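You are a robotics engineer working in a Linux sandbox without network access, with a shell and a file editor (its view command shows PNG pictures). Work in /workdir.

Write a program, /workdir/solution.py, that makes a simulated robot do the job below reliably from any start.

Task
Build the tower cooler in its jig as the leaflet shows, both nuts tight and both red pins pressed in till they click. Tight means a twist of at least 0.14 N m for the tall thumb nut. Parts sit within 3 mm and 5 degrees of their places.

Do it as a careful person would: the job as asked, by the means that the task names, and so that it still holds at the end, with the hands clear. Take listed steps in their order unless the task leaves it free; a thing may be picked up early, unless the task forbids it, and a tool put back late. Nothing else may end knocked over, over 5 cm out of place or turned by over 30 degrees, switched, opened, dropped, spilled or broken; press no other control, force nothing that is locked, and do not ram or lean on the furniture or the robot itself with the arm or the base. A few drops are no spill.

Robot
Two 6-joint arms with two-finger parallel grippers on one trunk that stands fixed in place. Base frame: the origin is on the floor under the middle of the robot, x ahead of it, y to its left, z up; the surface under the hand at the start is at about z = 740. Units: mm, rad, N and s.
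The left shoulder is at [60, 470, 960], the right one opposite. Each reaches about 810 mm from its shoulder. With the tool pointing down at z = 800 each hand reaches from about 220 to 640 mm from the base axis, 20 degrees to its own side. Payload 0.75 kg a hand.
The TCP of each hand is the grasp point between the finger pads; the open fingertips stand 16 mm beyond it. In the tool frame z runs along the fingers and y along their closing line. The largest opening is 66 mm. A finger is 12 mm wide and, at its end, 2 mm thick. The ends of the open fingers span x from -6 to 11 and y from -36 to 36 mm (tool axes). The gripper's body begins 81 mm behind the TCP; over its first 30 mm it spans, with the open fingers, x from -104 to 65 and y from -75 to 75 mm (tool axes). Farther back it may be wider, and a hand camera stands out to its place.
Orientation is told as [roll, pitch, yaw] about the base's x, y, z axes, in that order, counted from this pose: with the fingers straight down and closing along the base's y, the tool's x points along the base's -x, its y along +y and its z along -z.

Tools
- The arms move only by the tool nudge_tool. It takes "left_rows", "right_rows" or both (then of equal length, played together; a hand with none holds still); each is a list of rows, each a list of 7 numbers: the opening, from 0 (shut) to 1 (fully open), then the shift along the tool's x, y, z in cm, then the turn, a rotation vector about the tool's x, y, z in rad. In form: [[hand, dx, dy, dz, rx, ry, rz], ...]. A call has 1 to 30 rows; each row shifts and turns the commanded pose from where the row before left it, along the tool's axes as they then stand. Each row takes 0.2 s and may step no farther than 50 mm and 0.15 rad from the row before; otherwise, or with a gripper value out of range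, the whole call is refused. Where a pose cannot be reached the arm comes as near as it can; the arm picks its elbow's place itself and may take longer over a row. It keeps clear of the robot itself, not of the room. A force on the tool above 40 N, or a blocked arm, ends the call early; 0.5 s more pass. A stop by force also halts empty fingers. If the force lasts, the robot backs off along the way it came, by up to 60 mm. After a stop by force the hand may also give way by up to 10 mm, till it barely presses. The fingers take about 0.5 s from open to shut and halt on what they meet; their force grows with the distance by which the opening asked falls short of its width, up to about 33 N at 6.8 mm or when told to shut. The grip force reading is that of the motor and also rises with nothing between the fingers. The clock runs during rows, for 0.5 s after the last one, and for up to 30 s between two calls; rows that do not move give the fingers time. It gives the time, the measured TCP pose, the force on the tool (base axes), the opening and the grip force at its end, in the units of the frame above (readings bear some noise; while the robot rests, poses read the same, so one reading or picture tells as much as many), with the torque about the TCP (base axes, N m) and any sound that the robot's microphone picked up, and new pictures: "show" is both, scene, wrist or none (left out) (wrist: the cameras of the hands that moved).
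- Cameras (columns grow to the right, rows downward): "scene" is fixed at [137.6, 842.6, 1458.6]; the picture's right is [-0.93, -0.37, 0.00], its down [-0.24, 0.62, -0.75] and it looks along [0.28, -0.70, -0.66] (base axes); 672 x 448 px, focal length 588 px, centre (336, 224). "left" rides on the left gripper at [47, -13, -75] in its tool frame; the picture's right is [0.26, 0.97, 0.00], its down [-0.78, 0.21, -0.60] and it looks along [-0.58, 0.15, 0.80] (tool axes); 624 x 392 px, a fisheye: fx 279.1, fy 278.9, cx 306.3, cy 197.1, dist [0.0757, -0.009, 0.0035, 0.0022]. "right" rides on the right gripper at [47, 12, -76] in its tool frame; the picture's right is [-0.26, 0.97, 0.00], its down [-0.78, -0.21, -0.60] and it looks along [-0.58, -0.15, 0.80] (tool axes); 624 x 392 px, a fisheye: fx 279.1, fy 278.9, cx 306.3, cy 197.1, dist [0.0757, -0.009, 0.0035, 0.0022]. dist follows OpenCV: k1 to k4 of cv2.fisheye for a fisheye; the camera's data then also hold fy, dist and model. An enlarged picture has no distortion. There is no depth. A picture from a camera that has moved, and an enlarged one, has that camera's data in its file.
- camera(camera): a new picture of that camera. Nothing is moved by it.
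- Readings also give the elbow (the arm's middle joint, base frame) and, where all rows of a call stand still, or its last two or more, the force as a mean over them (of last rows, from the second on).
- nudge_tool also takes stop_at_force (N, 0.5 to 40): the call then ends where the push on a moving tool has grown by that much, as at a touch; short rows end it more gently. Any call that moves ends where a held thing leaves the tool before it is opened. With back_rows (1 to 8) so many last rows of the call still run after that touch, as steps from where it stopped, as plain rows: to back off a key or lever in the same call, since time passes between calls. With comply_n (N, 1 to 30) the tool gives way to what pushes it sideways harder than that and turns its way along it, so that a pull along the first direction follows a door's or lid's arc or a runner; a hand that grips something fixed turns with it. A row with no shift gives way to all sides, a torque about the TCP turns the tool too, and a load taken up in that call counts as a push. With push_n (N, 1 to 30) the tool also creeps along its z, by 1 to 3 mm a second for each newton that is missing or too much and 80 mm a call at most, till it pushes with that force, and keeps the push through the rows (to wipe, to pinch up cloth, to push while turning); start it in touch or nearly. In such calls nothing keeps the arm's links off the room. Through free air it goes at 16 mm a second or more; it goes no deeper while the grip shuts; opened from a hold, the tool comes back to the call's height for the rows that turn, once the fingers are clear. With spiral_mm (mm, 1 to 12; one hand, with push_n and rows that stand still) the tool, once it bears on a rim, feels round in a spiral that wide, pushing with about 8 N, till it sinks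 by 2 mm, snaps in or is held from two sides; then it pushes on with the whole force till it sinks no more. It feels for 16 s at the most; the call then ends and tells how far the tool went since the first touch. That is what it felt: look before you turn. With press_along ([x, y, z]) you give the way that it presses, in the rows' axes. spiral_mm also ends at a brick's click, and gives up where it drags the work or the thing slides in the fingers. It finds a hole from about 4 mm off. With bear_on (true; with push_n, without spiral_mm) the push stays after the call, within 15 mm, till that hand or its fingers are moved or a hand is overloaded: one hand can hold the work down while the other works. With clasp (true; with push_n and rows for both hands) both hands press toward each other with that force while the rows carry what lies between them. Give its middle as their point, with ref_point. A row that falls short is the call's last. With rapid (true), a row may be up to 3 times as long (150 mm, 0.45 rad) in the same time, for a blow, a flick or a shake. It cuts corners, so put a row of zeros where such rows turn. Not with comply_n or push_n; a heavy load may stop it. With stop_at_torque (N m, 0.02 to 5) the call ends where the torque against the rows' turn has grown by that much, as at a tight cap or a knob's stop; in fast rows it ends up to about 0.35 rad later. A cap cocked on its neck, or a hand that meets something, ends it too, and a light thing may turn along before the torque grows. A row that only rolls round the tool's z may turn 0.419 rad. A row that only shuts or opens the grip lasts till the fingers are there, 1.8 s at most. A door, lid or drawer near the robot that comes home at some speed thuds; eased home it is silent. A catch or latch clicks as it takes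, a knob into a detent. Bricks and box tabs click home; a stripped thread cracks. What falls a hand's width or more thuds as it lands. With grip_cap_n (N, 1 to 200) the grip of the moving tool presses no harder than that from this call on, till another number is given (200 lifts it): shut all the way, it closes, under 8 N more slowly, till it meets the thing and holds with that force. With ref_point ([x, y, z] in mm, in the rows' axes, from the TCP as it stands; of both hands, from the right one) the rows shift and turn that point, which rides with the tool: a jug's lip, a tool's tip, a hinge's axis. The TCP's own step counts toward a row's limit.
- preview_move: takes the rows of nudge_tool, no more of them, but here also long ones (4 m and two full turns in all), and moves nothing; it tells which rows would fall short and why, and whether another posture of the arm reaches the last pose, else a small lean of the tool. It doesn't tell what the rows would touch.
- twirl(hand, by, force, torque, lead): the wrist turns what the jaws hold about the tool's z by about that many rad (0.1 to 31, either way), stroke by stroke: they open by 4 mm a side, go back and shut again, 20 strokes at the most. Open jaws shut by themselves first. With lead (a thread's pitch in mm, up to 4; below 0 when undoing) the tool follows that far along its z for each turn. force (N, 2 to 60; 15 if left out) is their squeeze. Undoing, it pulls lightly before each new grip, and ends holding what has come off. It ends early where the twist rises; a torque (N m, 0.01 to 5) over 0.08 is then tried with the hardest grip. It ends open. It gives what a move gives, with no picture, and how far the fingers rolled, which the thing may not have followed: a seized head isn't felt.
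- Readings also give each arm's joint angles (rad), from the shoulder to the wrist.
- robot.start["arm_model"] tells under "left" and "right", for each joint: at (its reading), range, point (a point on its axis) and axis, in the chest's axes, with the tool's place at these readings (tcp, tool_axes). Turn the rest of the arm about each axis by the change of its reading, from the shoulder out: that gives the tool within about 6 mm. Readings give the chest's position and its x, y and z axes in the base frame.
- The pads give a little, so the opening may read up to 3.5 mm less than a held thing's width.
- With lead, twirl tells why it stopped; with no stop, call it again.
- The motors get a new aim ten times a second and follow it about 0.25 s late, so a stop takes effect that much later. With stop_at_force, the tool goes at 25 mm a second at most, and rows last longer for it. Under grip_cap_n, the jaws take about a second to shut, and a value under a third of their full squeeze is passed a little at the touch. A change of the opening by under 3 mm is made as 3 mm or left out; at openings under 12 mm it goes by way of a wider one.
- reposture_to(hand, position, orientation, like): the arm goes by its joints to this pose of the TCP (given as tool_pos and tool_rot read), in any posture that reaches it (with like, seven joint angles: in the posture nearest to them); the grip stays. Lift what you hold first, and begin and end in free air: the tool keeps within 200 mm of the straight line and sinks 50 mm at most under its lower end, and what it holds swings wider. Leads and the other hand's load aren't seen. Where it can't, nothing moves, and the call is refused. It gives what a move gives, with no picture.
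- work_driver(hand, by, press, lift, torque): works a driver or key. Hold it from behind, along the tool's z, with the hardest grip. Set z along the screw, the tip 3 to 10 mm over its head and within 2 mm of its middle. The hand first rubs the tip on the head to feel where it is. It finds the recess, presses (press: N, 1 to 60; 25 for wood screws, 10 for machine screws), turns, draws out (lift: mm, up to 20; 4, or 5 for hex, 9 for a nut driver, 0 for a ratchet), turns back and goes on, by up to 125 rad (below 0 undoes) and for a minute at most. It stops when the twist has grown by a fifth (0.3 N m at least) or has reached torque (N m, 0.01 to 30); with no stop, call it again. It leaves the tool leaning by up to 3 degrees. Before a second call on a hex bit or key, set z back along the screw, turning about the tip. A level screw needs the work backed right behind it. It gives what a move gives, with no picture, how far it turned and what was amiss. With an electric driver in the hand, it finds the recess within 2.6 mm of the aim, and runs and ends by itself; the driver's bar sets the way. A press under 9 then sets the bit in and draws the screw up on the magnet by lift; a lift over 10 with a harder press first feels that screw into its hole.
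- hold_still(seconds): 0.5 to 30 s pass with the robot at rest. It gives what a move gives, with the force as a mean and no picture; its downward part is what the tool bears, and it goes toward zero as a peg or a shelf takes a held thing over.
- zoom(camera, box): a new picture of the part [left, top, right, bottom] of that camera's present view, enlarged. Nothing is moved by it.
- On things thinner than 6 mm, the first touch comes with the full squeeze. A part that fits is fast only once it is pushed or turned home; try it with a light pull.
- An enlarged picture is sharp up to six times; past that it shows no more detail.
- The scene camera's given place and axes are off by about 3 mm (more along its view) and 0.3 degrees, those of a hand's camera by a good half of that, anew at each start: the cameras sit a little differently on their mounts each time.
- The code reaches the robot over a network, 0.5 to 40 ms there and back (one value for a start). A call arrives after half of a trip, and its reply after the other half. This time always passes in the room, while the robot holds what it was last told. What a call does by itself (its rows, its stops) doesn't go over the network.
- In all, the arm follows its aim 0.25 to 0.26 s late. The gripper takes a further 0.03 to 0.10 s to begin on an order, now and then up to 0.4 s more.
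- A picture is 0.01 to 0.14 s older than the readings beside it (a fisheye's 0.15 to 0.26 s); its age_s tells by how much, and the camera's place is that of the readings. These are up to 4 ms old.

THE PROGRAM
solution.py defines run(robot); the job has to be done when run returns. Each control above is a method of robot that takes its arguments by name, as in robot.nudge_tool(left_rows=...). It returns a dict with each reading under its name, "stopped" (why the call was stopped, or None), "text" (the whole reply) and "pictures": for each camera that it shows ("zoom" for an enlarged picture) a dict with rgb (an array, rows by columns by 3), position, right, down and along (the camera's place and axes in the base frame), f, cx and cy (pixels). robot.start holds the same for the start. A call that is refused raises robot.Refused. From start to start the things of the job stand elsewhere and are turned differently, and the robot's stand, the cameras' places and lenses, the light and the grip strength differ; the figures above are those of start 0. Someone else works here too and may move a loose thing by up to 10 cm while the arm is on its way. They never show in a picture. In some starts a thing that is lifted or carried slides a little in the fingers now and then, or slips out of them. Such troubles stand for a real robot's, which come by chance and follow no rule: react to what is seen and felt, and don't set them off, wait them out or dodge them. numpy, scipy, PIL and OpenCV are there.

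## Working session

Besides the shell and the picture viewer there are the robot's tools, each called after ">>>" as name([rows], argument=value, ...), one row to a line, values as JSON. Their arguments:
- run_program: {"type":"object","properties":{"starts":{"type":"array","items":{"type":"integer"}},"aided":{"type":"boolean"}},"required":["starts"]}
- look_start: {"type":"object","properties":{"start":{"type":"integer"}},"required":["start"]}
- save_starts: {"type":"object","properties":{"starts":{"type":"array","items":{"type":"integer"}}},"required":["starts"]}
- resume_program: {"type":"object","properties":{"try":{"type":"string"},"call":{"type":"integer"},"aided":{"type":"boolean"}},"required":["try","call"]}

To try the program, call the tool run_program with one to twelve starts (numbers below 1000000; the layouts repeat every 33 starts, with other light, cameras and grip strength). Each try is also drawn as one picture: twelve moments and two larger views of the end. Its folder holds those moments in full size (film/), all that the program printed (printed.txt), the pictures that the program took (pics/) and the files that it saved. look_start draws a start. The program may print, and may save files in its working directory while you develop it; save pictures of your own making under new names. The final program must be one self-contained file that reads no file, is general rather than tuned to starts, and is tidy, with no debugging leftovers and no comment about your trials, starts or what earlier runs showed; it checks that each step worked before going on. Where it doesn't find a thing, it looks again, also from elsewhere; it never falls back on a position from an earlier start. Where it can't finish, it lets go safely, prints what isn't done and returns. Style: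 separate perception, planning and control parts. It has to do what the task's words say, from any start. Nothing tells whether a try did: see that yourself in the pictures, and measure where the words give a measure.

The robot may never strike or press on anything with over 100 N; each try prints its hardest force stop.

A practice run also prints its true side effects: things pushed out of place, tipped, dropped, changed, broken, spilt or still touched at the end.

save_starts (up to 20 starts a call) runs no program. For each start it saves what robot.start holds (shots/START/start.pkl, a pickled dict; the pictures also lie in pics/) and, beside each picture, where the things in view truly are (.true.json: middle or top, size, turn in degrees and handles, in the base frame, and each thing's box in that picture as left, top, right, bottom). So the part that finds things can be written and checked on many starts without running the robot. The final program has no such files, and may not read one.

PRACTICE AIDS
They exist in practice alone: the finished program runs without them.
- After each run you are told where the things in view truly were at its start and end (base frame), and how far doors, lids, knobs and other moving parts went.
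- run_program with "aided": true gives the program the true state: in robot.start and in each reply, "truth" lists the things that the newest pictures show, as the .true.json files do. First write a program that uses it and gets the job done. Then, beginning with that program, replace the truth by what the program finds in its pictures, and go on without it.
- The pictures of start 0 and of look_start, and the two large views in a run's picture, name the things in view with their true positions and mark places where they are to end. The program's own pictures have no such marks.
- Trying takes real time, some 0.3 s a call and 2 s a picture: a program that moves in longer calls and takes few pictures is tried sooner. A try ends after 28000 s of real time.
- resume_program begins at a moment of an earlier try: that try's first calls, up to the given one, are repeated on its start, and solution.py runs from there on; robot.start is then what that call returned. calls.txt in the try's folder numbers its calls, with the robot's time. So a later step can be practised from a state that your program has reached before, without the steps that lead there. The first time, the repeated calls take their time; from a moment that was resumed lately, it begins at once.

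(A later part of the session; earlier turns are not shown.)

```bash
cd /workdir; cat src/c_kinematics.py src/d_edges.py src/e_world.py
```

```text
# =====================================================================================
# Kinematics of one arm
# =====================================================================================

POINTING_DOWN = np.diag([-1.0, 1, -1])


def read_pose(reply, hand):
    R = Rotation.from_euler("xyz", reply[hand + "_tool_rot"]).as_matrix() @ POINTING_DOWN
    return pose(R, reply[hand + "_tool_pos"])


def camera_pose(picture):
    u, _, v = np.linalg.svd(np.array([picture["right"], picture["down"], picture["along"]]).T)
    return pose(u @ v, picture["position"])


class Chain:
    """Shoulder, elbow and a spherical wrist, always in the posture with the elbow up."""

    UPPER, CRANK, FORE, HAND = np.hypot(300, 60), np.arctan2(60, 300), 300.0, 200.0
    REACH = 599.0
    LOW = np.array([-2.9, -1.7, 0.2, -2.75, 0.2, -3.0])
    HIGH = np.array([2.9, 1.2, 2.8, 2.75, 2.12, 3.0])

    def __init__(self, hand, offset):
        self.side, self.offset = 1 if hand == "right" else -1, offset
        self.shoulder = np.array([60.0, -470.0 * self.side, 960.0])

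    def links(self, q):
        """The forearm's frame, the tool's pose, and each joint's axis and a point on it."""
        s = self.side
        swing = rot_z(s * q[0])
        elbow = self.shoulder + swing @ rot_y(q[1]) @ (60.0, 0, 300.0)
        fore = swing @ rot_y(q[1] + q[2])
        wrist = elbow + self.FORE * fore[:, 2]
        rolled = fore @ rot_z(s * q[3])
        R = rolled @ rot_y(q[4]) @ rot_z(s * q[5])
        axes = [s * UP, swing[:, 1], swing[:, 1], s * fore[:, 2], rolled[:, 1], s * R[:, 2]]
        points = [self.shoulder, self.shoulder, elbow, wrist, wrist, wrist]
        return pose(fore, elbow), pose(R, wrist + self.HAND * R[:, 2]), np.array(axes), np.array(points)

    def pose(self, q):
        return self.links(q)[1]

    def slopes(self, q):
        """The tool's step, in its own axes, for a turn of each joint."""
        _, T, axes, points = self.links(q)
        return np.c_[np.cross(axes, T[:3, 3] - points) @ T[:3, :3], axes @ T[:3, :3]].T

    def span(self, T):
        return np.linalg.norm(T[..., :3, 3] - self.HAND * T[..., :3, 2] - self.shoulder, axis=-1)

    def joints(self, T, reach=605.5):
        """The angles for one pose or an array of them; a wrist beyond the reach is drawn in."""
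        x, y, z = np.moveaxis(T[..., :3, 3] - self.HAND * T[..., :3, 2] - self.shoulder, -1, 0)
        d = np.clip(self.span(T), 50, reach)
        swing = np.arctan2(y, x)
        lift = np.arctan2(np.hypot(x, y), z) - self.CRANK - np.arccos(
            (self.UPPER ** 2 + d * d - self.FORE ** 2) / (2 * self.UPPER * d))
        bend = self.CRANK + np.arccos((d * d - self.UPPER ** 2 - self.FORE ** 2) / (2 * self.UPPER * self.FORE))
        ca, sa, cp, sp = np.cos(swing), np.sin(swing), np.cos(lift + bend), np.sin(lift + bend)
        fore = np.stack([ca * cp, sa * cp, -sp, -sa, ca, 0 * ca, ca * sp, sa * sp, cp], -1)
        M = fore.reshape(*fore.shape[:-1], 3, 3) @ T[..., :3, :3]
        return np.stack([self.side * swing, lift, bend, self.side * np.arctan2(M[..., 1, 2], M[..., 0, 2]),
                         np.arccos(np.clip(M[..., 2, 2], -1, 1)),
                         self.side * np.arctan2(M[..., 2, 1], -M[..., 2, 0])], -1)

    def strain(self, T):
        """How awkward the posture is: 0 when easy, infinite out of reach."""
        q, spare = self.joints(T) - self.offset.value, self.REACH - self.span(T)
        room = np.minimum(q - self.LOW, self.HIGH - q)
        cost = (np.maximum(1 - room / 0.3, 0) ** 2).sum(-1) * 2 + np.maximum(1 - spare / 30, 0) ** 3 * 6
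        return np.where((room.min(-1) > 0) & (spare > 0), cost + 0.25 * q[..., 3] ** 2, np.inf)


# =====================================================================================
# Perception: fitting shapes to the edges of a picture
# =====================================================================================

class View:
    """A pinhole picture. `at` is where its camera is thought to be, in the base frame."""

    BINS = 8

    def __init__(self, picture, at):
        self.rgb = picture["rgb"]
        self.f, self.centre = picture["f"], np.array([picture["cx"], picture["cy"]]) - 0.5
        self.size = np.array(self.rgb.shape[1::-1])
        self.at = at
        self.screens = []
        self.tone = cv2.GaussianBlur(np.sqrt((self.rgb.astype(np.float32) + 6) / 261), (0, 0), 0.8)
        self._maps = {}

    def pixels(self, points):
        """Where points, given in the camera's axes, show."""
        return points[..., :2] / np.maximum(points[..., 2:], 1.0) * self.f + self.centre

    def project(self, points):
        return self.pixels(carry(inv(self.at), points))

    def inside(self, uv, border=3):
        return ((uv > border) & (uv < self.size - 1 - border)).all(-1)

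    def on_level(self, uv, z):
        """The point at height z that shows at the pixel."""
        ray = np.insert((np.asarray(uv, float) - self.centre) / self.f, 2, 1.0, axis=-1) @ self.at[:3, :3].T
        return self.at[:3, 3] + ray * (z - self.at[2, 3]) / np.minimum(ray[..., 2:], -0.05)

    def edge_maps(self, scale):
        """For each edge direction, how clearly such an edge passes near each coarse pixel."""
        if scale not in self._maps:
            tone = cv2.resize(self.tone, None, fx=1 / scale, fy=1 / scale, interpolation=cv2.INTER_AREA)
            gx, gy = (cv2.Sobel(tone, cv2.CV_32F, *d, scale=1 / 8) for d in ((1, 0), (0, 1)))
            c, s = (gx * gx - gy * gy).sum(2), 2 * (gx * gy).sum(2)
            power = np.hypot(c, s) + 1e-9
            clear = power / (power + 0.035 ** 2)
            maps = []
            for a in np.arange(self.BINS) * 2 * np.pi / self.BINS:
                agree = np.maximum((c * np.float32(np.cos(a)) + s * np.float32(np.sin(a))) / power, 0)
                response = cv2.GaussianBlur(clear * agree ** 3, (0, 0), 0.8)
                maps.append(response - 0.6 * cv2.GaussianBlur(response, (0, 0), 4))
            self._maps[scale] = np.array(maps)
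        return self._maps[scale]


def edge_samples(view, shape, T, others=(), count=500, pitch=3.0):
    """Points on the shape's visible outline (its own axes), their pixels and the edge normals.

    T is the shape's pose in the camera's axes; `others` lists (shape, pose, margin) in those axes."""
    eye = inv(T)[:3, 3]
    pieces = shape.outline(eye)
    ends = carry(T, pieces)
    length = np.linalg.norm(np.diff(view.pixels(ends), axis=1)[:, 0], axis=1)
    length = np.minimum(length, 1500) * (ends[..., 2].min(1) > 15)
    total = np.cumsum(length)
    marks = np.arange(0.5, total[-1], max(pitch, total[-1] / (3 * count)))
    index = np.searchsorted(total, marks)
    t = 1 - (total[index] - marks) / length[index]
    along = pieces[index, 1] - pieces[index, 0]
    points = pieces[index, 0] + t[:, None] * along
    seen = carry(T, points)
    uv = view.pixels(seen)
    keep = np.flatnonzero(view.inside(uv))
    keep = keep[~shape.hides(eye, points[keep])]
    for other, U, margin in (*view.screens, *others):
        if len(keep):
            back = inv(U)
            keep = keep[~other.hides(back[:3, 3], carry(back, seen[keep]), margin)]
    if len(keep) > count:
        keep = keep[np.linspace(0, len(keep) - 1, count).astype(int)]
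    tangent = unit(view.pixels(carry(T, points[keep] + 0.01 * unit(along[keep]))) - uv[keep])
    return points[keep], uv[keep], tangent[:, ::-1] * (1, -1)


def edge_peaks(view, uv, normals, reach, most=4):
    """The offsets and strengths of the clearest edges across each sample."""
    offsets = np.arange(-reach - 2, reach + 3, dtype=float)
    profile = 0
    for side in (-1.3, 0, 1.3):
        at = (uv + side * normals[:, ::-1] * (1, -1))[:, None] + offsets[:, None] * normals[:, None]
        profile = profile + cv2.remap(view.tone, at.astype(np.float32), None, cv2.INTER_LINEAR,
                                      borderMode=cv2.BORDER_REPLICATE)
    slope = np.linalg.norm(profile[:, 2:] - profile[:, :-2], axis=2) / 6
    before, here, after = slope[:, :-2], slope[:, 1:-1], slope[:, 2:]
    strength = np.where((here > before) & (here >= after), here, 0)
    place = offsets[2:-2] + np.clip(0.5 * (before - after) / np.minimum(before - 2 * here + after, -1e-6), -.5, .5)
    best = np.argsort(-strength, axis=1)[:, :most]
    strength = np.take_along_axis(strength, best, 1) ** 2
    return np.take_along_axis(place, best, 1), strength / (strength + 0.02 ** 2)


def edge_slopes(view, T, points, normals):
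    """How far each sample moves across its edge for a small step of the shape."""
    seen = carry(T, points)
    g = np.c_[normals, -(normals * seen[:, :2]).sum(1) / seen[:, 2]] * view.f / seen[:, 2:] @ T[:3, :3]
    return np.c_[g, np.cross(points, g)]


class Fit:
    """A fitted pose in the camera's axes, what the picture tells of it, and how well it matches."""

    def __init__(self, T, info=None, score=0.0, samples=0):
        self.T, self.score, self.samples = T, score, samples
        self.info = np.zeros((6, 6)) if info is None else info


def fit_edges(view, shape, T, doubt, others=(), reach=8, prior=None):
    """Move the shape from T, within the covariance `doubt`, till its outline lies on the picture's edges."""
    prior = T if prior is None else prior
    pull = np.linalg.inv(doubt)
    for window in [r for r in (24, 12, 6) if r < 1.5 * reach] + [3]:
        points, uv, normals = edge_samples(view, shape, T, others)
        if len(points) < 12:
            return Fit(T)
        place, strength = edge_peaks(view, uv, normals, window + 1)
        for sigma in window * np.array([0.6, 0.45, 0.33, 0.25, 0.25]):
            moved = ((view.pixels(carry(T, points)) - uv) * normals).sum(1)
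            miss = place - moved[:, None]
            weight = strength * np.exp(-0.5 * (miss / sigma) ** 2)
            share = weight / (weight.sum(1, keepdims=True) + 0.15)
            J = edge_slopes(view, T, points, normals)
            trust = min(1.0, 60 / len(points)) / max(sigma, 0.75) ** 2
            info = J.T @ (J * share.sum(1)[:, None]) * trust
            push = J.T @ (share * miss).sum(1) * trust
            T = T @ step(np.linalg.solve(info + pull, push - pull @ gap(prior, T)))
    return Fit(T, info, float((strength * np.exp(-0.5 * (miss / 1.1) ** 2)).max(1).mean()), len(points))


def slide_match(view, uv, normals, reach, scale):
    """The best shift of the samples within reach (pixels) on the coarse edge maps, and its score."""
    maps = view.edge_maps(scale)
    r = int(np.ceil(reach / scale))
    bins = np.round(np.arctan2(normals[:, 1], normals[:, 0]) * view.BINS / np.pi).astype(int) % view.BINS
    xy = np.round((uv + 0.5) / scale - 0.5).astype(int)
    lo, hi = xy.min(0) - r, xy.max(0) + r + 1
    size = np.array(maps.shape[:0:-1])
    a, b = np.maximum(lo, 0), np.minimum(hi, size)
    patch = np.zeros((view.BINS, *(hi - lo)[::-1]), np.float32)
    patch[:, a[1] - lo[1]:b[1] - lo[1], a[0] - lo[0]:b[0] - lo[0]] = maps[:, a[1]:b[1], a[0]:b[0]]
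    windows = np.lib.stride_tricks.sliding_window_view(patch, (2 * r + 1, 2 * r + 1), (1, 2))
    total = windows[bins, xy[:, 1] - lo[1] - r, xy[:, 0] - lo[0] - r].mean(0)
    row, col = np.unravel_index(total.argmax(), total.shape)
    return np.array([col - r, row - r]) * scale, float(total[row, col])


def seek(view, shape, T, doubt, others=(), start=None, most=200):
    """Find the shape within the covariance about T: coarsely first, up to `most` pixels from the start."""
    start = T if start is None else start
    points, uv, normals = edge_samples(view, shape, start, others, 200)
    if len(points) < 12:
        return Fit(T)
    J = edge_slopes(view, start, points, normals)
    reach = min(3 * np.sqrt(np.percentile(np.einsum("ij,jk,ik->i", J, doubt, J), 90)), most)
    if reach > 8:
        slide, _ = slide_match(view, uv, normals, reach, 2 if reach < 30 else 4)
        weight = 20 / len(points)
        start = start @ step(np.linalg.solve(weight * J.T @ J + np.linalg.inv(doubt), weight * J.T @ (normals @ slide)))
    return fit_edges(view, shape, start, doubt, others, min(reach, 12), T)


# =====================================================================================
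# Perception: a Kalman filter over the arms' errors and the things' poses
# =====================================================================================

class Angles:
    """Errors of the six joints' readings."""

    def __init__(self):
        self.value = np.zeros(6)

    def correct(self, change):
        self.value = self.value + change


class Frame:
    def __init__(self, T):
        self.T = T

    def correct(self, change):
        self.T = self.T @ step(change)


class Thing(Frame):
    """Its pose is told in the base frame, or in that of its parent: a hand or a fixture."""

    def __init__(self, kind, T):
        super().__init__(T)
        self.kind, self.parent, self.home, self.to_go, self.tints = kind, None, None, 0.0, []

    @property
    def shape(self):
        return self.kind.shape

    def where(self):
        return self.T if self.parent is None else self.parent.where() @ self.T

    def middle(self):
        return carry(self.where(), self.shape.middle)

    def top_spots(self):
        """Points on its upper side where a fingertip can bear on it."""
        cloud, middle = carry(self.where(), self.shape.cloud), self.middle()
        along = self.where()[:3, np.ptp(self.shape.corners, axis=0).argmax()] * (1, 1, 0)
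        spots = [middle + along * side * self.shape.radius for side in ((0, -0.4, 0.4) if self.kind in PLATES else (0,))]
        return [np.r_[spot[:2], cloud[np.linalg.norm(cloud[:, :2] - spot[:2], axis=1) < 6, 2].max(initial=TABLE)] for spot in spots]


class Hand:
    """What is known of one hand: its readings, their errors, its camera's mount and its load."""

    OFFSET = np.diag(rad([0.7, 0.5, 0.5, 3.0, 3.0, 3.0]) ** 2)
    SLOP = np.diag(rad([0.06, 0.06, 0.08, 0.25, 0.25, 0.25]) ** 2)
    MOUNT = spread(1.5, 0.2)

    def __init__(self, name, start):
        self.name, self.lens = name, start["pictures"][name]
        self.given_mount = inv(read_pose(start, name)) @ camera_pose(self.lens)
        self.offset, self.slop, self.mount = Angles(), Angles(), Frame(self.given_mount)
        self.chain = Chain(name, self.offset)
        self.read(start)
        self.slop_at, self.load, self.shunned = self.reading, None, []

    def read(self, reply):
        self.reading = self.chain.joints(read_pose(reply, self.name))
        self.width = reply[self.name + "_width"]

    def error(self):
        return self.offset.value + self.slop.value

    def joints(self):
        return self.reading + self.error()

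    def where(self):
        return self.chain.pose(self.joints())


def on_table(T, shift_mm, turn_deg, loose=0.15):
    """The covariance of a thing at T that may slide and turn on the table."""
    axes = np.kron(np.eye(2), T[:3, :3].T)
    return axes @ np.diag(np.r_[shift_mm, shift_mm, loose, rad([loose, loose, turn_deg])] ** 2) @ axes.T


class World:
    """All that is known of the scene, with one covariance for all of it."""

    MISFIT = spread(0.2, 0.2)

    def __init__(self, start):
        self.unknowns, self.P, self.things = [], np.zeros((0, 0)), []
        self.hands = [Hand(name, start) for name in ("left", "right")]
        for hand in self.hands:
            self.distrust(hand)

    def distrust(self, hand):
        """Forget all that has been learnt about the hand's errors."""
        hand.offset.value, hand.slop.value, hand.mount.T = np.zeros(6), np.zeros(6), hand.given_mount
        for unknown, doubt in ((hand.offset, hand.OFFSET), (hand.slop, hand.SLOP), (hand.mount, hand.MOUNT)):
            self.renew(unknown, doubt)

    def renew(self, unknown, doubt):
        """Forget what ties the unknown to all others, and give it this covariance."""
        if unknown not in self.unknowns:
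            unknown.slot = slice(len(self.P), len(self.P) + 6)
            self.unknowns.append(unknown)
            self.P = np.pad(self.P, (0, 6))
        self.P[unknown.slot] = self.P[:, unknown.slot] = 0
        self.loosen(unknown, doubt)

    def loosen(self, unknown, doubt):
        self.P[unknown.slot, unknown.slot] += doubt

    def put(self, thing, T, doubt, parent=None):
        if thing not in self.things:
            self.things.append(thing)
        for hand in self.hands:
            hand.load = thing if hand is parent else None if hand.load is thing else hand.load
        thing.T, thing.parent = T, parent
        self.renew(thing, doubt)
        return thing

    def forget(self, thing):
        self.put(thing, thing.where(), np.zeros((6, 6)))
        self.things.remove(thing)

    def all(self, kind):
        return [thing for thing in self.things if thing.kind is kind]

    def moved(self, hand, reading):
        """The part of a hand's error that hangs on its posture fades as the arm moves."""
        keep = np.exp(-np.abs(reading - hand.slop_at).max() / 0.8)
        slot, hand.slop_at = hand.slop.slot, reading
        hand.slop.value = hand.slop.value * keep
        self.P[slot] *= keep
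        self.P[:, slot] *= keep
        self.loosen(hand.slop, (1 - keep ** 2) * hand.SLOP)

    def update(self, model, seen, gain, misfit):
        """Take in a pose. `model` gives its expected value and slopes; `gain` is what it tells."""
        total = np.zeros(len(self.P))
        for _ in range(3):
            expected, H = model()
            S = H @ self.P @ H.T + misfit
            K = np.linalg.solve(S, H @ self.P).T
            change = K @ (gap(expected, seen) + H @ total) - total
            for unknown in self.unknowns:
                if change[unknown.slot].any():
                    unknown.correct(change[unknown.slot])
            total += change
        self.P -= K @ (S - np.linalg.inv(gain + np.linalg.inv(S))) @ K.T
        self.P = (self.P + self.P.T) / 2

    def aim_view(self, view):
        """Bring the view's camera pose up to date."""
        self.moved(view.hand, view.reading)
        view.at = view.hand.chain.pose(view.reading + view.hand.error()) @ view.hand.mount.T

    def camera_slopes(self, view, T, held=False):
        hand, H = view.hand, np.zeros((6, len(self.P)))
        H[:, hand.mount.slot] = -adjoint(inv(T))
        if not held:
            slopes = hand.chain.slopes(view.reading + hand.error())
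            H[:, hand.offset.slot] = H[:, hand.slop.slot] = -adjoint(inv(hand.mount.T @ T)) @ slopes
        return H

    def expect(self, view, thing):
        """The thing's pose in the view's axes, and its slopes over the unknowns."""
        self.aim_view(view)
        held = thing.parent is view.hand
        T = inv(view.hand.mount.T) @ thing.T if held else inv(view.at) @ thing.where()
        H = self.camera_slopes(view, T, held)
        H[:, thing.slot] = np.eye(6)
        if isinstance(thing.parent, Thing):
            H[:, thing.parent.slot] = adjoint(inv(thing.T))
        return T, H

    def camera_doubt(self, view, T):
        """What the hand's errors alone add to the covariance of a pose T in the view's axes."""
        H = self.camera_slopes(view, T)
        return H @ self.P @ H.T + self.MISFIT

    def in_front(self, view, shape, T, apart=()):
        """The things that may hide part of the shape, in the view's axes."""
        middle, found = carry(T, shape.middle), []
        for thing in self.things:
            if thing in apart or (isinstance(thing.parent, Hand) and thing.parent is not view.hand):
                continue
            U = inv(view.hand.mount.T) @ thing.T if thing.parent is view.hand else inv(view.at) @ thing.where()
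            other = carry(U, thing.shape.middle)
            along = np.clip(other @ middle / (middle @ middle), 0, 1)
            if norm(other - along * middle) < thing.shape.radius + along * shape.radius:
                found.append((thing.shape, U, 0.5 if thing.parent is view.hand else -0.3))
        return found

    def hidden(self, thing, eye):
        """How much of the thing the others hide from the eye."""
        points = carry(thing.where(), thing.shape.cloud[::len(thing.shape.cloud) // 60 + 1])
        backs = [(other.shape, inv(other.where())) for other in self.things if other is not thing]
        return np.any([shape.hides(carry(back, eye), carry(back, points)) for shape, back in backs], axis=0).mean()

    def match(self, view, thing, shape=None, apart=(), play=0.0, **where):
        """Fit the thing to the view within what the filter and some more play allow; nothing is taken in."""
        shape = shape or thing.shape
        T, H = self.expect(view, thing)
        others = self.in_front(view, shape, T, (thing, *apart))
        return seek(view, shape, T, H @ self.P @ H.T + self.MISFIT + play, others, **where)

    def match_widely(self, view, thing, play, changes, good):
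        """Unless the thing matches well as expected, try it changed in these ways; it gets the play if that helps."""
        fit, T = self.match(view, thing), self.expect(view, thing)[0]
        if fit.score < good:
            other = max((self.match(view, thing, play=play, start=T @ change, most=28) for change in changes), key=lambda f: f.score)
            if other.score > fit.score + 0.07:
                debug("widely", round(fit.score, 2), round(other.score, 2))
                self.loosen(thing, play)
                return other
        return fit

    def accept(self, view, thing, fit):
        """Take in a fit. The size of a small round thing tells little about how far away it is."""
        depth = np.r_[inv(fit.T)[:3, 3], 0, 0, 0] * 0.2 / thing.shape.radius * thing.kind.round
        self.update(lambda: self.expect(view, thing), fit.T, fit.info, self.MISFIT + np.outer(depth, depth))

    def observe(self, view, thing, least=0.35, **how):
        """Fit the thing, and take the fit in if it matches well enough."""
        fit = self.match(view, thing, **how)
        if fit.score >= least:
            self.accept(view, thing, fit)
        return fit
```

```bash
cd /workdir; cat src/e_x_find.py src/e_y_tower.py
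```

```text
# =====================================================================================
# Perception: finding things whose place is not known
# =====================================================================================

class Colours:
    """Sorts a view's pixels by comparing them with the blue of the bare table."""

    def __init__(self, view):
        r, g, b = np.moveaxis(np.log(cv2.GaussianBlur(view.rgb.astype(np.float32), (0, 0), 1.1) + 10), 2, 0)
        blue, green = b - r, g - r
        bluish = (green > 0.25 * blue) & (green < 0.9 * blue + 0.03)
        likely = bluish & (blue > 0.17) & (b > np.log(70))
        hue, light = (np.median(blue[likely]), np.median(b[likely])) if likely.mean() > 0.02 else (0.45, np.log(160))
        self.light = np.maximum(r, b) - light
        self.warmth = -blue
        self.red = (green < -0.45) & (b - g > 0.4 * green)
        self.tab = (blue > hue + 0.4) & (b - g > 0.36) & (self.light > -0.9)
        self.bare = bluish & (blue > 0.36 * hue) & (self.light > -1.25) & ~self.tab
        self.dark = (self.light < -0.3) & ~self.bare
        self.glare = r > np.log(255)
        self.white = 0.03 + 0.35 * (0.5 - hue)

    def suit(self, kind, at):
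        """Whether the pixels have the colours of this kind of thing."""
        red, dark, warm = self.red[at].mean(), self.dark[at].mean(), (self.warmth[at] > self.white + 0.25).mean()
        if kind is PIN:
            return red > 0.35
        if kind is FAN:
            return dark > 0.2 and self.tab[at].mean() > 0.015
        if kind in (RACK, BLOCK):
            return dark > 0.35 and warm < (0.7 if kind is RACK else 0.4)
        if kind in PLATES:
            return True
        if kind in (BASE, PIPE):
            return warm > 0.1 or self.glare[at].mean() > 0.3
        return red < 0.2 and warm < 0.2 and dark < 0.6


def silhouette(view, shape, T, grow=0, mask=None):
    """The pixels that the shape covers; T is its pose in the camera's axes."""
    mask = np.zeros(view.rgb.shape[:2], np.uint8) if mask is None else mask
    for corners in shape.hulls:
        seen = carry(T, corners)
        if seen[:, 2].max() > 5:
            outline = cv2.convexHull(np.clip(view.pixels(seen), -2e4, 2e4).round().astype(np.int32))
            cv2.fillConvexPoly(mask, outline, 1)
            if grow:
                cv2.polylines(mask, [outline], True, 1, 2 * grow)
    return mask


def swell(mask, pixels):
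    return cv2.dilate(mask, cv2.getStructuringElement(cv2.MORPH_ELLIPSE, (2 * pixels + 1,) * 2))


class Finder:
    """Explains what is not bare table in a view by the shapes of the things that are missing."""

    def __init__(self, world, view):
        self.world, self.view, self.colours = world, view, Colours(view)
        self.fingers = np.zeros(view.rgb.shape[:2], np.uint8)
        for shape, T, _ in view.screens:
            silhouette(view, shape, T, 8, self.fingers)
        bare = cv2.morphologyEx(self.colours.bare.astype(np.uint8) & ~self.fingers, cv2.MORPH_OPEN, np.ones((9, 9)))
        _, labels, stats, _ = cv2.connectedComponentsWithStats(bare)
        self.open_table = bare & (stats[labels, cv2.CC_STAT_AREA] > 4000)
        self.table, self.tried = np.zeros_like(bare), []
        if self.open_table.any():
            cv2.fillConvexPoly(self.table, cv2.convexHull(cv2.findNonZero(self.open_table)), 1)

    def explained(self, apart=None):
        mask = self.fingers.copy()
        for thing in self.world.things:
            if thing is not apart and (thing.parent is self.view.hand or not isinstance(thing.parent, Hand)):
                silhouette(self.view, thing.shape, self.world.expect(self.view, thing)[0], 4, mask)
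        return mask

    def blobs(self, known):
        """Each unexplained patch: its pixels, its middle and the square of its width in mm."""
        view = self.view
        rest = (~self.colours.bare & (known == 0) & (self.table > 0)).astype(np.uint8)
        rest = cv2.morphologyEx(rest, cv2.MORPH_OPEN, np.ones((4, 4)))
        count, labels = cv2.connectedComponents(swell(rest, 3))
        found = []
        for label in range(1, count):
            uv = np.argwhere((labels == label) & (rest > 0))[:, ::-1]
            ray = np.r_[(uv.mean(0) - view.centre) / view.f, 1]
            away = norm(view.on_level(uv.mean(0), TABLE + 10) - view.at[:3, 3])
            area = len(uv) * (away / view.f) ** 2 / norm(ray) ** 3
            if area > 60 and away < 800:
                found.append((uv, area))
        return sorted(found, key=lambda blob: -blob[1])

    def judge(self, kind, T, fit, known):
        """How well a fit does by its edges, by what it covers and by what lies around it."""
        view, colours = self.view, self.colours
        inside = silhouette(view, kind.shape, T)
        shown = (inside > 0) & (known == 0)
        if shown.sum() < max(0.5 * inside.sum(), 30) or view.inside(view.pixels(carry(T, kind.shape.cloud))).mean() < 0.8:
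            return 0.0
        around = (swell(inside, 8) > swell(inside, 3)) & (known == 0) & (self.table > 0)
        filled = 1 - colours.bare[shown].mean()
        alone = colours.bare[around].mean() if around.any() else 0.0
        if not colours.suit(kind, shown):
            return 0.0
        return fit.score * min(1.0, filled / 0.7) ** 2 * min(1.0, 0.6 + 0.5 * alone)

    def slid(self, shape, rest, spot, yaw, reach):
        """Slide the shape, turned by yaw, over the table; `reach` counts in the shape's radii."""
        view = self.view
        size = shape.radius * view.f / max(carry(inv(view.at), spot)[2], 50)
        W = pose(rot_z(yaw), spot - rot_z(yaw) @ carry(rest, shape.middle)) @ rest
        _, at, normals = edge_samples(view, shape, inv(view.at) @ W, count=90)
        if len(at) < 12:
            return -1.0, spot, yaw, W
        slide, score = slide_match(view, at, normals, np.clip(reach * size, 6, 140), 2 if size < 45 else 4 if size < 120 else 8)
        moved = view.on_level(view.project(spot) + slide, spot[2])
        return score, moved, yaw, shift(*(moved - spot)) @ W

    def guesses(self, kind, rest, uv):
        """The most promising poses of the kind on the patch."""
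        shape, upright = kind.shape, abs(rest[2, 2]) > 0.99
        turns = 1 if kind.round and upright else 24 // len(kind.twins) if upright else 24
        points = self.view.on_level(uv[::7], TABLE + carry(rest, shape.middle)[2])
        spot = (np.percentile(points, 10, axis=0) + np.percentile(points, 90, axis=0)) / 2
        reach = max(0.45, 0.5 * np.ptp(points, axis=0).max() / shape.radius - 0.5)
        coarse = [self.slid(shape, rest, spot, rad(15) * k, reach) for k in range(turns)]
        fine = [max((self.slid(shape, rest, at, yaw + rad(more), 0.15) for more in (-5, 0, 5)), key=lambda g: g[0])
                for _, at, yaw, _ in sorted(coarse, key=lambda g: -g[0])[:4]]
        fine.sort(key=lambda g: -g[0])
        return [W for score, _, _, W in fine[:3] if score > max(0.75 * fine[0][0], 0)]

    def best_on(self, uv, area, kinds, known, fallen):
        """The best explanation of a patch: its merit, the kind, its guessed pose and the fit."""
        view, best = self.view, (0.0, None, None, None)
        patch = np.zeros(known.shape, bool)
        patch[uv[:, 1], uv[:, 0]] = True
        for kind in kinds:
            if not 0.12 < area / kind.shape.radius ** 2 < 8:
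                continue
            for rest in kind.rests if fallen else kind.rests[:1]:
                for W in self.guesses(kind, rest, uv):
                    T = inv(view.at) @ W
                    doubt = self.world.camera_doubt(view, T) + on_table(W, 4, 8)
                    others = self.world.in_front(view, kind.shape, T)
                    fit, reach = Fit(T), max(6, 0.15 * kind.shape.radius * view.f / T[2, 3])
                    for _ in range(3 if kind is JIG else 1):
                        fit = fit_edges(view, kind.shape, fit.T, doubt, others, reach)
                    merit = self.judge(kind, fit.T, fit, known)
                    covered = silhouette(view, kind.shape, fit.T, 3)[patch].mean()
                    merit *= min(1.0, 0.45 + 0.7 * covered)
                    if merit > best[0]:
                        best = merit, kind, W, fit
        return best

    def search(self, wanted, fallen=False):
        """Go through the patches not yet tried, the largest first, and yield the best match of each."""
        while wanted():
            self.world.aim_view(self.view)
            known = self.explained()
            fresh = [(uv, area) for uv, area in self.blobs(known) if not any(
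                norm(uv.mean(0) - at) < 6 and 0.8 < area / size < 1.25 and set(wanted()) <= kinds
                for at, size, kinds in self.tried)]
            if not fresh:
                return
            uv, area = fresh[0]
            self.tried.append((uv.mean(0), area, set(wanted())))
            merit, kind, W, fit = self.best_on(uv, area, wanted(), known, fallen)
            if kind and merit > 0.15: debug('blob', uv.mean(0).round(), round(area), kind, round(merit, 2), round(fit.score, 2), W[:2, 3].round())
            if merit > (0.55 if kind is JIG else 0.5 if kind in PLATES else 0.33):
                yield merit, kind, W, fit

    def shown(self, shape, W, apart=None):
        """The pixels that the shape would cover and nothing else explains; None if too little of it would show."""
        self.world.aim_view(self.view)
        T = inv(self.view.at) @ W
        seen = carry(T, shape.cloud[::5])
        if seen[:, 2].min() < 30 or self.view.inside(self.view.pixels(seen)).mean() < 0.7:
            return None
        inside = silhouette(self.view, shape, T) > 0
        shown = inside & (self.explained(apart) == 0)
        return shown if shown.sum() > max(0.5 * inside.sum(), 30) else None

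    def bareness(self, shape, W, apart=None):
        """How much of what the shape would cover shows bare table; None if too little of it would show."""
        shown = self.shown(shape, W, apart)
        return None if shown is None else self.colours.bare[shown].mean()

    def note_tint(self, thing):
        shown, colours = self.shown(thing.shape, thing.T, thing), self.colours
        if shown is not None:
            thing.tints.append((np.median(colours.light[shown]), np.percentile(colours.warmth[shown], 70) - colours.white))

    def afresh(self, thing, fallen=False):
        """The first match of the thing's kind as if the thing were not known: its pose on the table and the fit."""
        self.world.things.remove(thing)
        match = next(self.search(lambda: [thing.kind], fallen), None)
        self.world.things.append(thing)
        return match[2:] if match else (None, None)

    def rejoin(self, thing):
        """Find a known thing that a badly known camera shows far from where it is expected."""
        world, view, fit = self.world, self.view, self.afresh(thing)[1]
        if fit:
            expected = world.expect(view, thing)[0]
            start = min((fit.T @ twin for twin in thing.kind.twins), key=lambda T: norm(gap(expected, T)[3:]))
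            world.accept(view, thing, world.match(view, thing, start=start, most=6))
        return fit is not None

    def reconsider(self, thing, known):
        """From afar, small parts look much the same either way round. If this view shows
        the thing lying otherwise than in the known fit, enter that; gives whether it does."""
        W, fit = self.afresh(thing, True)
        debug("second opinion", round(known.score, 2), fit and (round(fit.score, 2), np.degrees(np.arccos(min(fit.T[:3, 2] @ known.T[:3, 2], 1))).round(), round(norm(fit.T[:3, 3] - known.T[:3, 3]))))
        if fit is None or fit.score < known.score + 0.03 or fit.T[:3, 2] @ known.T[:3, 2] > np.cos(rad(25)):
            return False
        self.world.accept(self.view, self.world.put(thing, W, on_table(W, 50, 30)), fit)
        return True


PIPE_IN_SLOT = spread((0.7, 0.4, 0.2), (0.4, 1.2, 1.0))


def add_missing(world, finders, kinds, fallen=False):
    """Add the missing things of these kinds: clear matches at once, then the best of the doubtful ones.

    Every plate is first taken for an aluminium pack."""
    def wanted():
        groups = [PLATES if kind in PLATES else (kind,) for kind in kinds if kind not in (COPPER_PACK, COVER)]
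        return [group[len(group) // 2] for group in groups if sum(kind.count - len(world.all(kind)) for kind in group) > 0]

    def add(finder, kind, W, fit):
        thing = world.put(Thing(kind, W), W, on_table(W, 50, 30))
        world.accept(finder.view, thing, fit)
        if kind is RACK:
            for x in RACK_PLACES:
                world.put(Thing(PIPE, pose()), shift(x, 0, 4), PIPE_IN_SLOT, thing)
        for other in finders:
            if other is not finder and other.bareness(kind.shape, thing.T, thing) is not None:
                world.observe(other.view, thing, 0.5)

    def stands(finder, kind, W):
        if kind not in wanted() or finder.bareness(kind.shape, W) is None:
            return False
        return all((other.bareness(kind.shape, W) or 0) < 0.8 for other in finders)

    doubtful = []
    while True:
        for finder in finders:
            for merit, *match in finder.search(wanted, fallen):
                if merit > 0.6:
                    add(finder, *match)
                else:
                    doubtful.append((merit, finder, *match))
        doubtful.sort(key=lambda entry: entry[0])
        while doubtful and not stands(*doubtful[-1][1:4]):
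            doubtful.pop()
        if not doubtful:
            return
        add(*doubtful.pop()[1:])


def sort_plates(world, finders):
    """Tell the loose plates apart by their colours in all views so far: in a single one, they may glare or be shaded."""
    looks = {COPPER_PACK: (-0.1, 0.4), ALUMINIUM_PACK: (0, -0.05), COVER: (-1, 0)}
    loose = [thing for thing in world.things if thing.kind in PLATES and thing.parent is None]
    kinds = [kind for kind in PLATES for _ in range(kind.count - sum(thing not in loose for thing in world.all(kind)))]
    costs = np.zeros((len(loose), len(kinds)))
    for thing, row in zip(loose, costs):
        for finder in finders:
            finder.note_tint(thing)
        light, warmth = np.transpose(thing.tints or [looks[thing.kind]])
        look = np.array([np.clip(light, -1, 0).mean(), min(warmth.max(), 0.4)])
        row[:] = [norm((look - looks[kind]) * (1, 2.5)) ** 2 for kind in kinds]
    for thing, index in zip(loose, linear_sum_assignment(costs)[1]):
        if thing.kind is not kinds[index]: debug("plate", thing.T[:2, 3].round(), thing.kind, "->", kinds[index], np.round(thing.tints, 1).tolist())
        thing.kind = kinds[index]


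def add_pipes_in_rack(world, finders):
    """Add the missing pipes that a view shows in the rack's free slots."""
    for rack, x, finder in itertools.product(world.all(RACK), RACK_PLACES, finders):
        taken = [pipe.where()[:3, 3] for pipe in world.all(PIPE)]
        if len(taken) < PIPE.count and all(norm(place - carry(rack.T, (x, 0, 4))) > 15 for place in taken):
            pipe = world.put(Thing(PIPE, pose()), shift(x, 0, 4), PIPE_IN_SLOT, rack)
            fit = world.observe(finder.view, pipe, 0.5)
            if fit.score < 0.5 or fit.samples < 100:
                world.forget(pipe)


class TableMap:
    """A chart of where the bare table has been seen, and where something else."""

    CELL, CORNER, SIZE = 5.0, np.array([100.0, -900.0]), (190, 360)

    def __init__(self):
        self.bare, self.seen, self.inland = np.zeros(self.SIZE, bool), np.zeros(self.SIZE, bool), np.zeros(self.SIZE)
        self.points = np.dstack([*(np.indices(self.SIZE) * self.CELL + self.CORNER[:, None, None]), np.full(self.SIZE, TABLE)])

    def add(self, finder):
        view = finder.view
        seen = carry(inv(view.at), self.points)
        uv = view.pixels(seen)
        shown = view.inside(uv) & (seen[..., 2] > 50) & (view.at[2, 3] - TABLE > 0.5 * np.linalg.norm(seen, axis=2))
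        col, row = uv[shown].round().astype(int).T
        self.bare[shown] |= finder.open_table[row, col] > 0
        self.seen[shown] |= finder.fingers[row, col] == 0
        self.find_rim()

    def find_rim(self):
        """Work out for each cell how far it lies inside the table's rim."""
        top = np.zeros(self.SIZE, np.uint8)
        bare = cv2.morphologyEx(self.bare.astype(np.uint8), cv2.MORPH_OPEN, np.ones((7, 7)))
        if bare.any():
            cv2.fillConvexPoly(top, cv2.convexHull(cv2.findNonZero(bare)), 1)
        self.inland = cv2.distanceTransform(top, cv2.DIST_L2, 3) * self.CELL

    def cells(self, points):
        return tuple(np.clip(((points[..., :2] - self.CORNER) / self.CELL).round().astype(int), 0, np.array(self.SIZE) - 1).T)

    def carries(self, points):
        """Whether the points lie well inside the table's rim."""
        return self.inland[self.cells(points)].min() > 14

    def leaflet(self):
        """The pose of a wide board's foot, with bare table before and beside it, or None."""
        chart = (self.bare * 1.0 - (self.seen & ~self.bare)).astype(np.float32)
        x, y = np.indices((61, 121)) * self.CELL - np.array([150.0, 300.0])[:, None, None]
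        best = 0.0, None
        for yaw in rad(np.arange(-30, 31, 1.5)):
            behind, beside = x * np.cos(yaw) + y * np.sin(yaw), np.abs(y * np.cos(yaw) - x * np.sin(yaw))
            board = (behind > 0) & (behind < 50) & (beside < 211)
            mask = (((behind > -30) & (behind < 25) & (beside < 250) & ~board) * 1.0 - board).astype(np.float32)
            score = cv2.filter2D(chart, -1, mask, borderType=cv2.BORDER_CONSTANT) / np.abs(mask).sum()
            cell = np.unravel_index(score.argmax(), self.SIZE)
            if score[cell] > best[0]:
                best = score[cell], pose(rot_z(yaw), self.points[cell])
        debug('leaflet', best[0])
        return best[1] if best[0] > 0.7 else None


# =====================================================================================
# Perception: the tower so far, and the part in the hand
# =====================================================================================

class Tower:
    """The jig and the parts that have been put into it, by their seats."""

    def __init__(self, world):
        self.world, self.jig, self.parts = world, world.all(JIG)[0], {}

    def enter(self, seat, thing, target):
        """Note that the thing has been let go at this twin of the seat's pose."""
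        self.parts[seat], thing.home, thing.to_go = thing, seat.home @ inv(seat.T) @ target, seat.travel
        self.settle(seat, seat.travel)

    def settle(self, seat, height=0.0):
        """Take the seat's part to be in its place, but for the play that it has there."""
        thing = self.parts[seat]
        play = PIPE_IN_SLOT if thing.kind is PIPE else spread((0.5, 0.5, 0.2), (0.3, 0.3, 0.6))
        self.world.put(thing, shift(z=height) @ thing.home, play, self.jig)

    def see(self, view, apart=None):
        """Fit the jig together with all that is built in it."""
        whole, parts = Shape().add(JIG.shape, pose()), [thing for thing in self.parts.values() if thing is not apart]
        for thing in parts:
            whole.add(thing.shape, thing.T)
        fit = self.world.observe(view, self.jig, 0.3, shape=whole.done(1000), apart=parts)
        debug("jig fit", round(fit.score, 2), fit.samples, self.jig.T[:3, 3])

    def bias(self, view, seat):
        """How far the parts that guide into the seat stand off their places, at its mouth."""
        shifts = []
        for guide in (thing for thing in self.parts.values() if thing.kind is seat.guide):
            self.world.loosen(guide, spread(0.1, (0.1, 0.4, 0.2)) if guide.kind is PIPE else spread((0.3, 0.3, 0), (0, 0, 0.2)))
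            fit = self.world.observe(view, guide, 0.5)
            shifts.append(carry(guide.T @ inv(guide.home), seat.mouth) - seat.mouth)
            debug("  guide", round(fit.score, 2), fit.samples, shifts[-1])
        return np.clip(np.mean(shifts or [np.zeros(3)], axis=0), -1.5, 1.5) * (1, 1, 0)

    def locate(self, view, seat, expected):
        """Fit the seat's part at the expected height over its home, or wherever else it shows better; gives whether it is seen."""
        world, thing = self.world, self.parts[seat]

        def place(height):
            doubt = spread((0.8, 0.8, 1.2), 2.0) if height == expected else spread((1.5, 1.5, 2), 4)
            return world.put(thing, shift(z=height) @ thing.home, doubt, self.jig)

        def merit(height):
            fit = world.match(view, place(height))
            aside = norm(gap(self.jig.T @ thing.home, view.at @ fit.T)[:2])
            return fit.score * (aside < 6) + (height == expected) * (0.2 if thing.kind is PIPE else 0.06)

        self.see(view, thing)
        place(max([expected, *np.arange(0.01, seat.travel + seat.entry + 3, 3)], key=merit))
        fit = world.observe(view, thing, 0.42)
        debug("seated fit", round(fit.score, 2), fit.samples, show(gap(thing.home, thing.T)))
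        debug_view(world, view, "seated")
        return fit.score >= 0.42 and self.height(seat) > -4.5

    def height(self, seat):
        """How high the seat's part is over its home."""
        return gap(self.parts[seat].home, self.parts[seat].T)[2]

    def in_line(self, seat):
        """Whether the seat's part stands upright in its guides, at whatever height."""
        off = gap(self.parts[seat].home, self.parts[seat].T)
        return norm(off[:2]) < 2.8 and norm(off[3:5]) < rad(7)

    def sits(self, seat, height=0.0):
        """Whether the seat's part is at this height over its home."""
        thing = self.parts[seat]
        off = gap(shift(z=height) @ thing.home, thing.T)
        return norm(off[:2]) < 2.5 and -3.5 < off[2] < 2.5 and norm(off[3:]) < rad(4)


def play_in_grip(thing, shift_mm, turn_deg):
    """The covariance of a held part from its play about the pads, told in the tool's axes."""
    axes = adjoint(inv(thing.T) @ shift(z=FINGER_TIP - 5))
    return axes @ spread(np.array(shift_mm), np.array(turn_deg)) @ axes.T


def see_load(world, view, thing):
    """Fit the held part, which may have slid, swung or rolled in the fingers."""
    world.loosen(thing, play_in_grip(thing, (0.7, 0.1, 0.7), (0.4, 1.5, 0.4)))
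    before = thing.T
    changes = [inv(thing.T) @ turn_about((0, 0, FINGER_TIP - 5), (0, swing, roll)) @ thing.T
               for swing in range(-24, 25, 6) for roll in ((0, -6, 6) if thing.kind is PIPE else (0,))]
    fit = world.match_widely(view, thing, play_in_grip(thing, (3, 0.3, 3), (1.5, 9, 4)), changes, 0.7)
    if fit.score > 0.3:
        world.accept(view, thing, fit)
    debug("load fit", round(fit.score, 2), fit.samples, show(gap(inv(before), inv(thing.T))))


def match_lying(world, view, thing):
    """Fit a part on the table, which may have been nudged, and may lie tipped or on the edge of something."""
    world.loosen(thing, on_table(thing.T, 2.5, 6 if thing.kind.round else 2.5, 0))
    middle, axes = thing.shape.middle, adjoint(shift(*thing.shape.middle))
    ways = [rot_z(side)[:, 0] @ thing.T[:3, :3] for side in rad(np.arange(0, 360, 45))]
    return world.match_widely(view, thing, axes @ spread(2, 7) @ axes.T, [turn_about(middle, 10 * way) for way in ways], 0.55)
```

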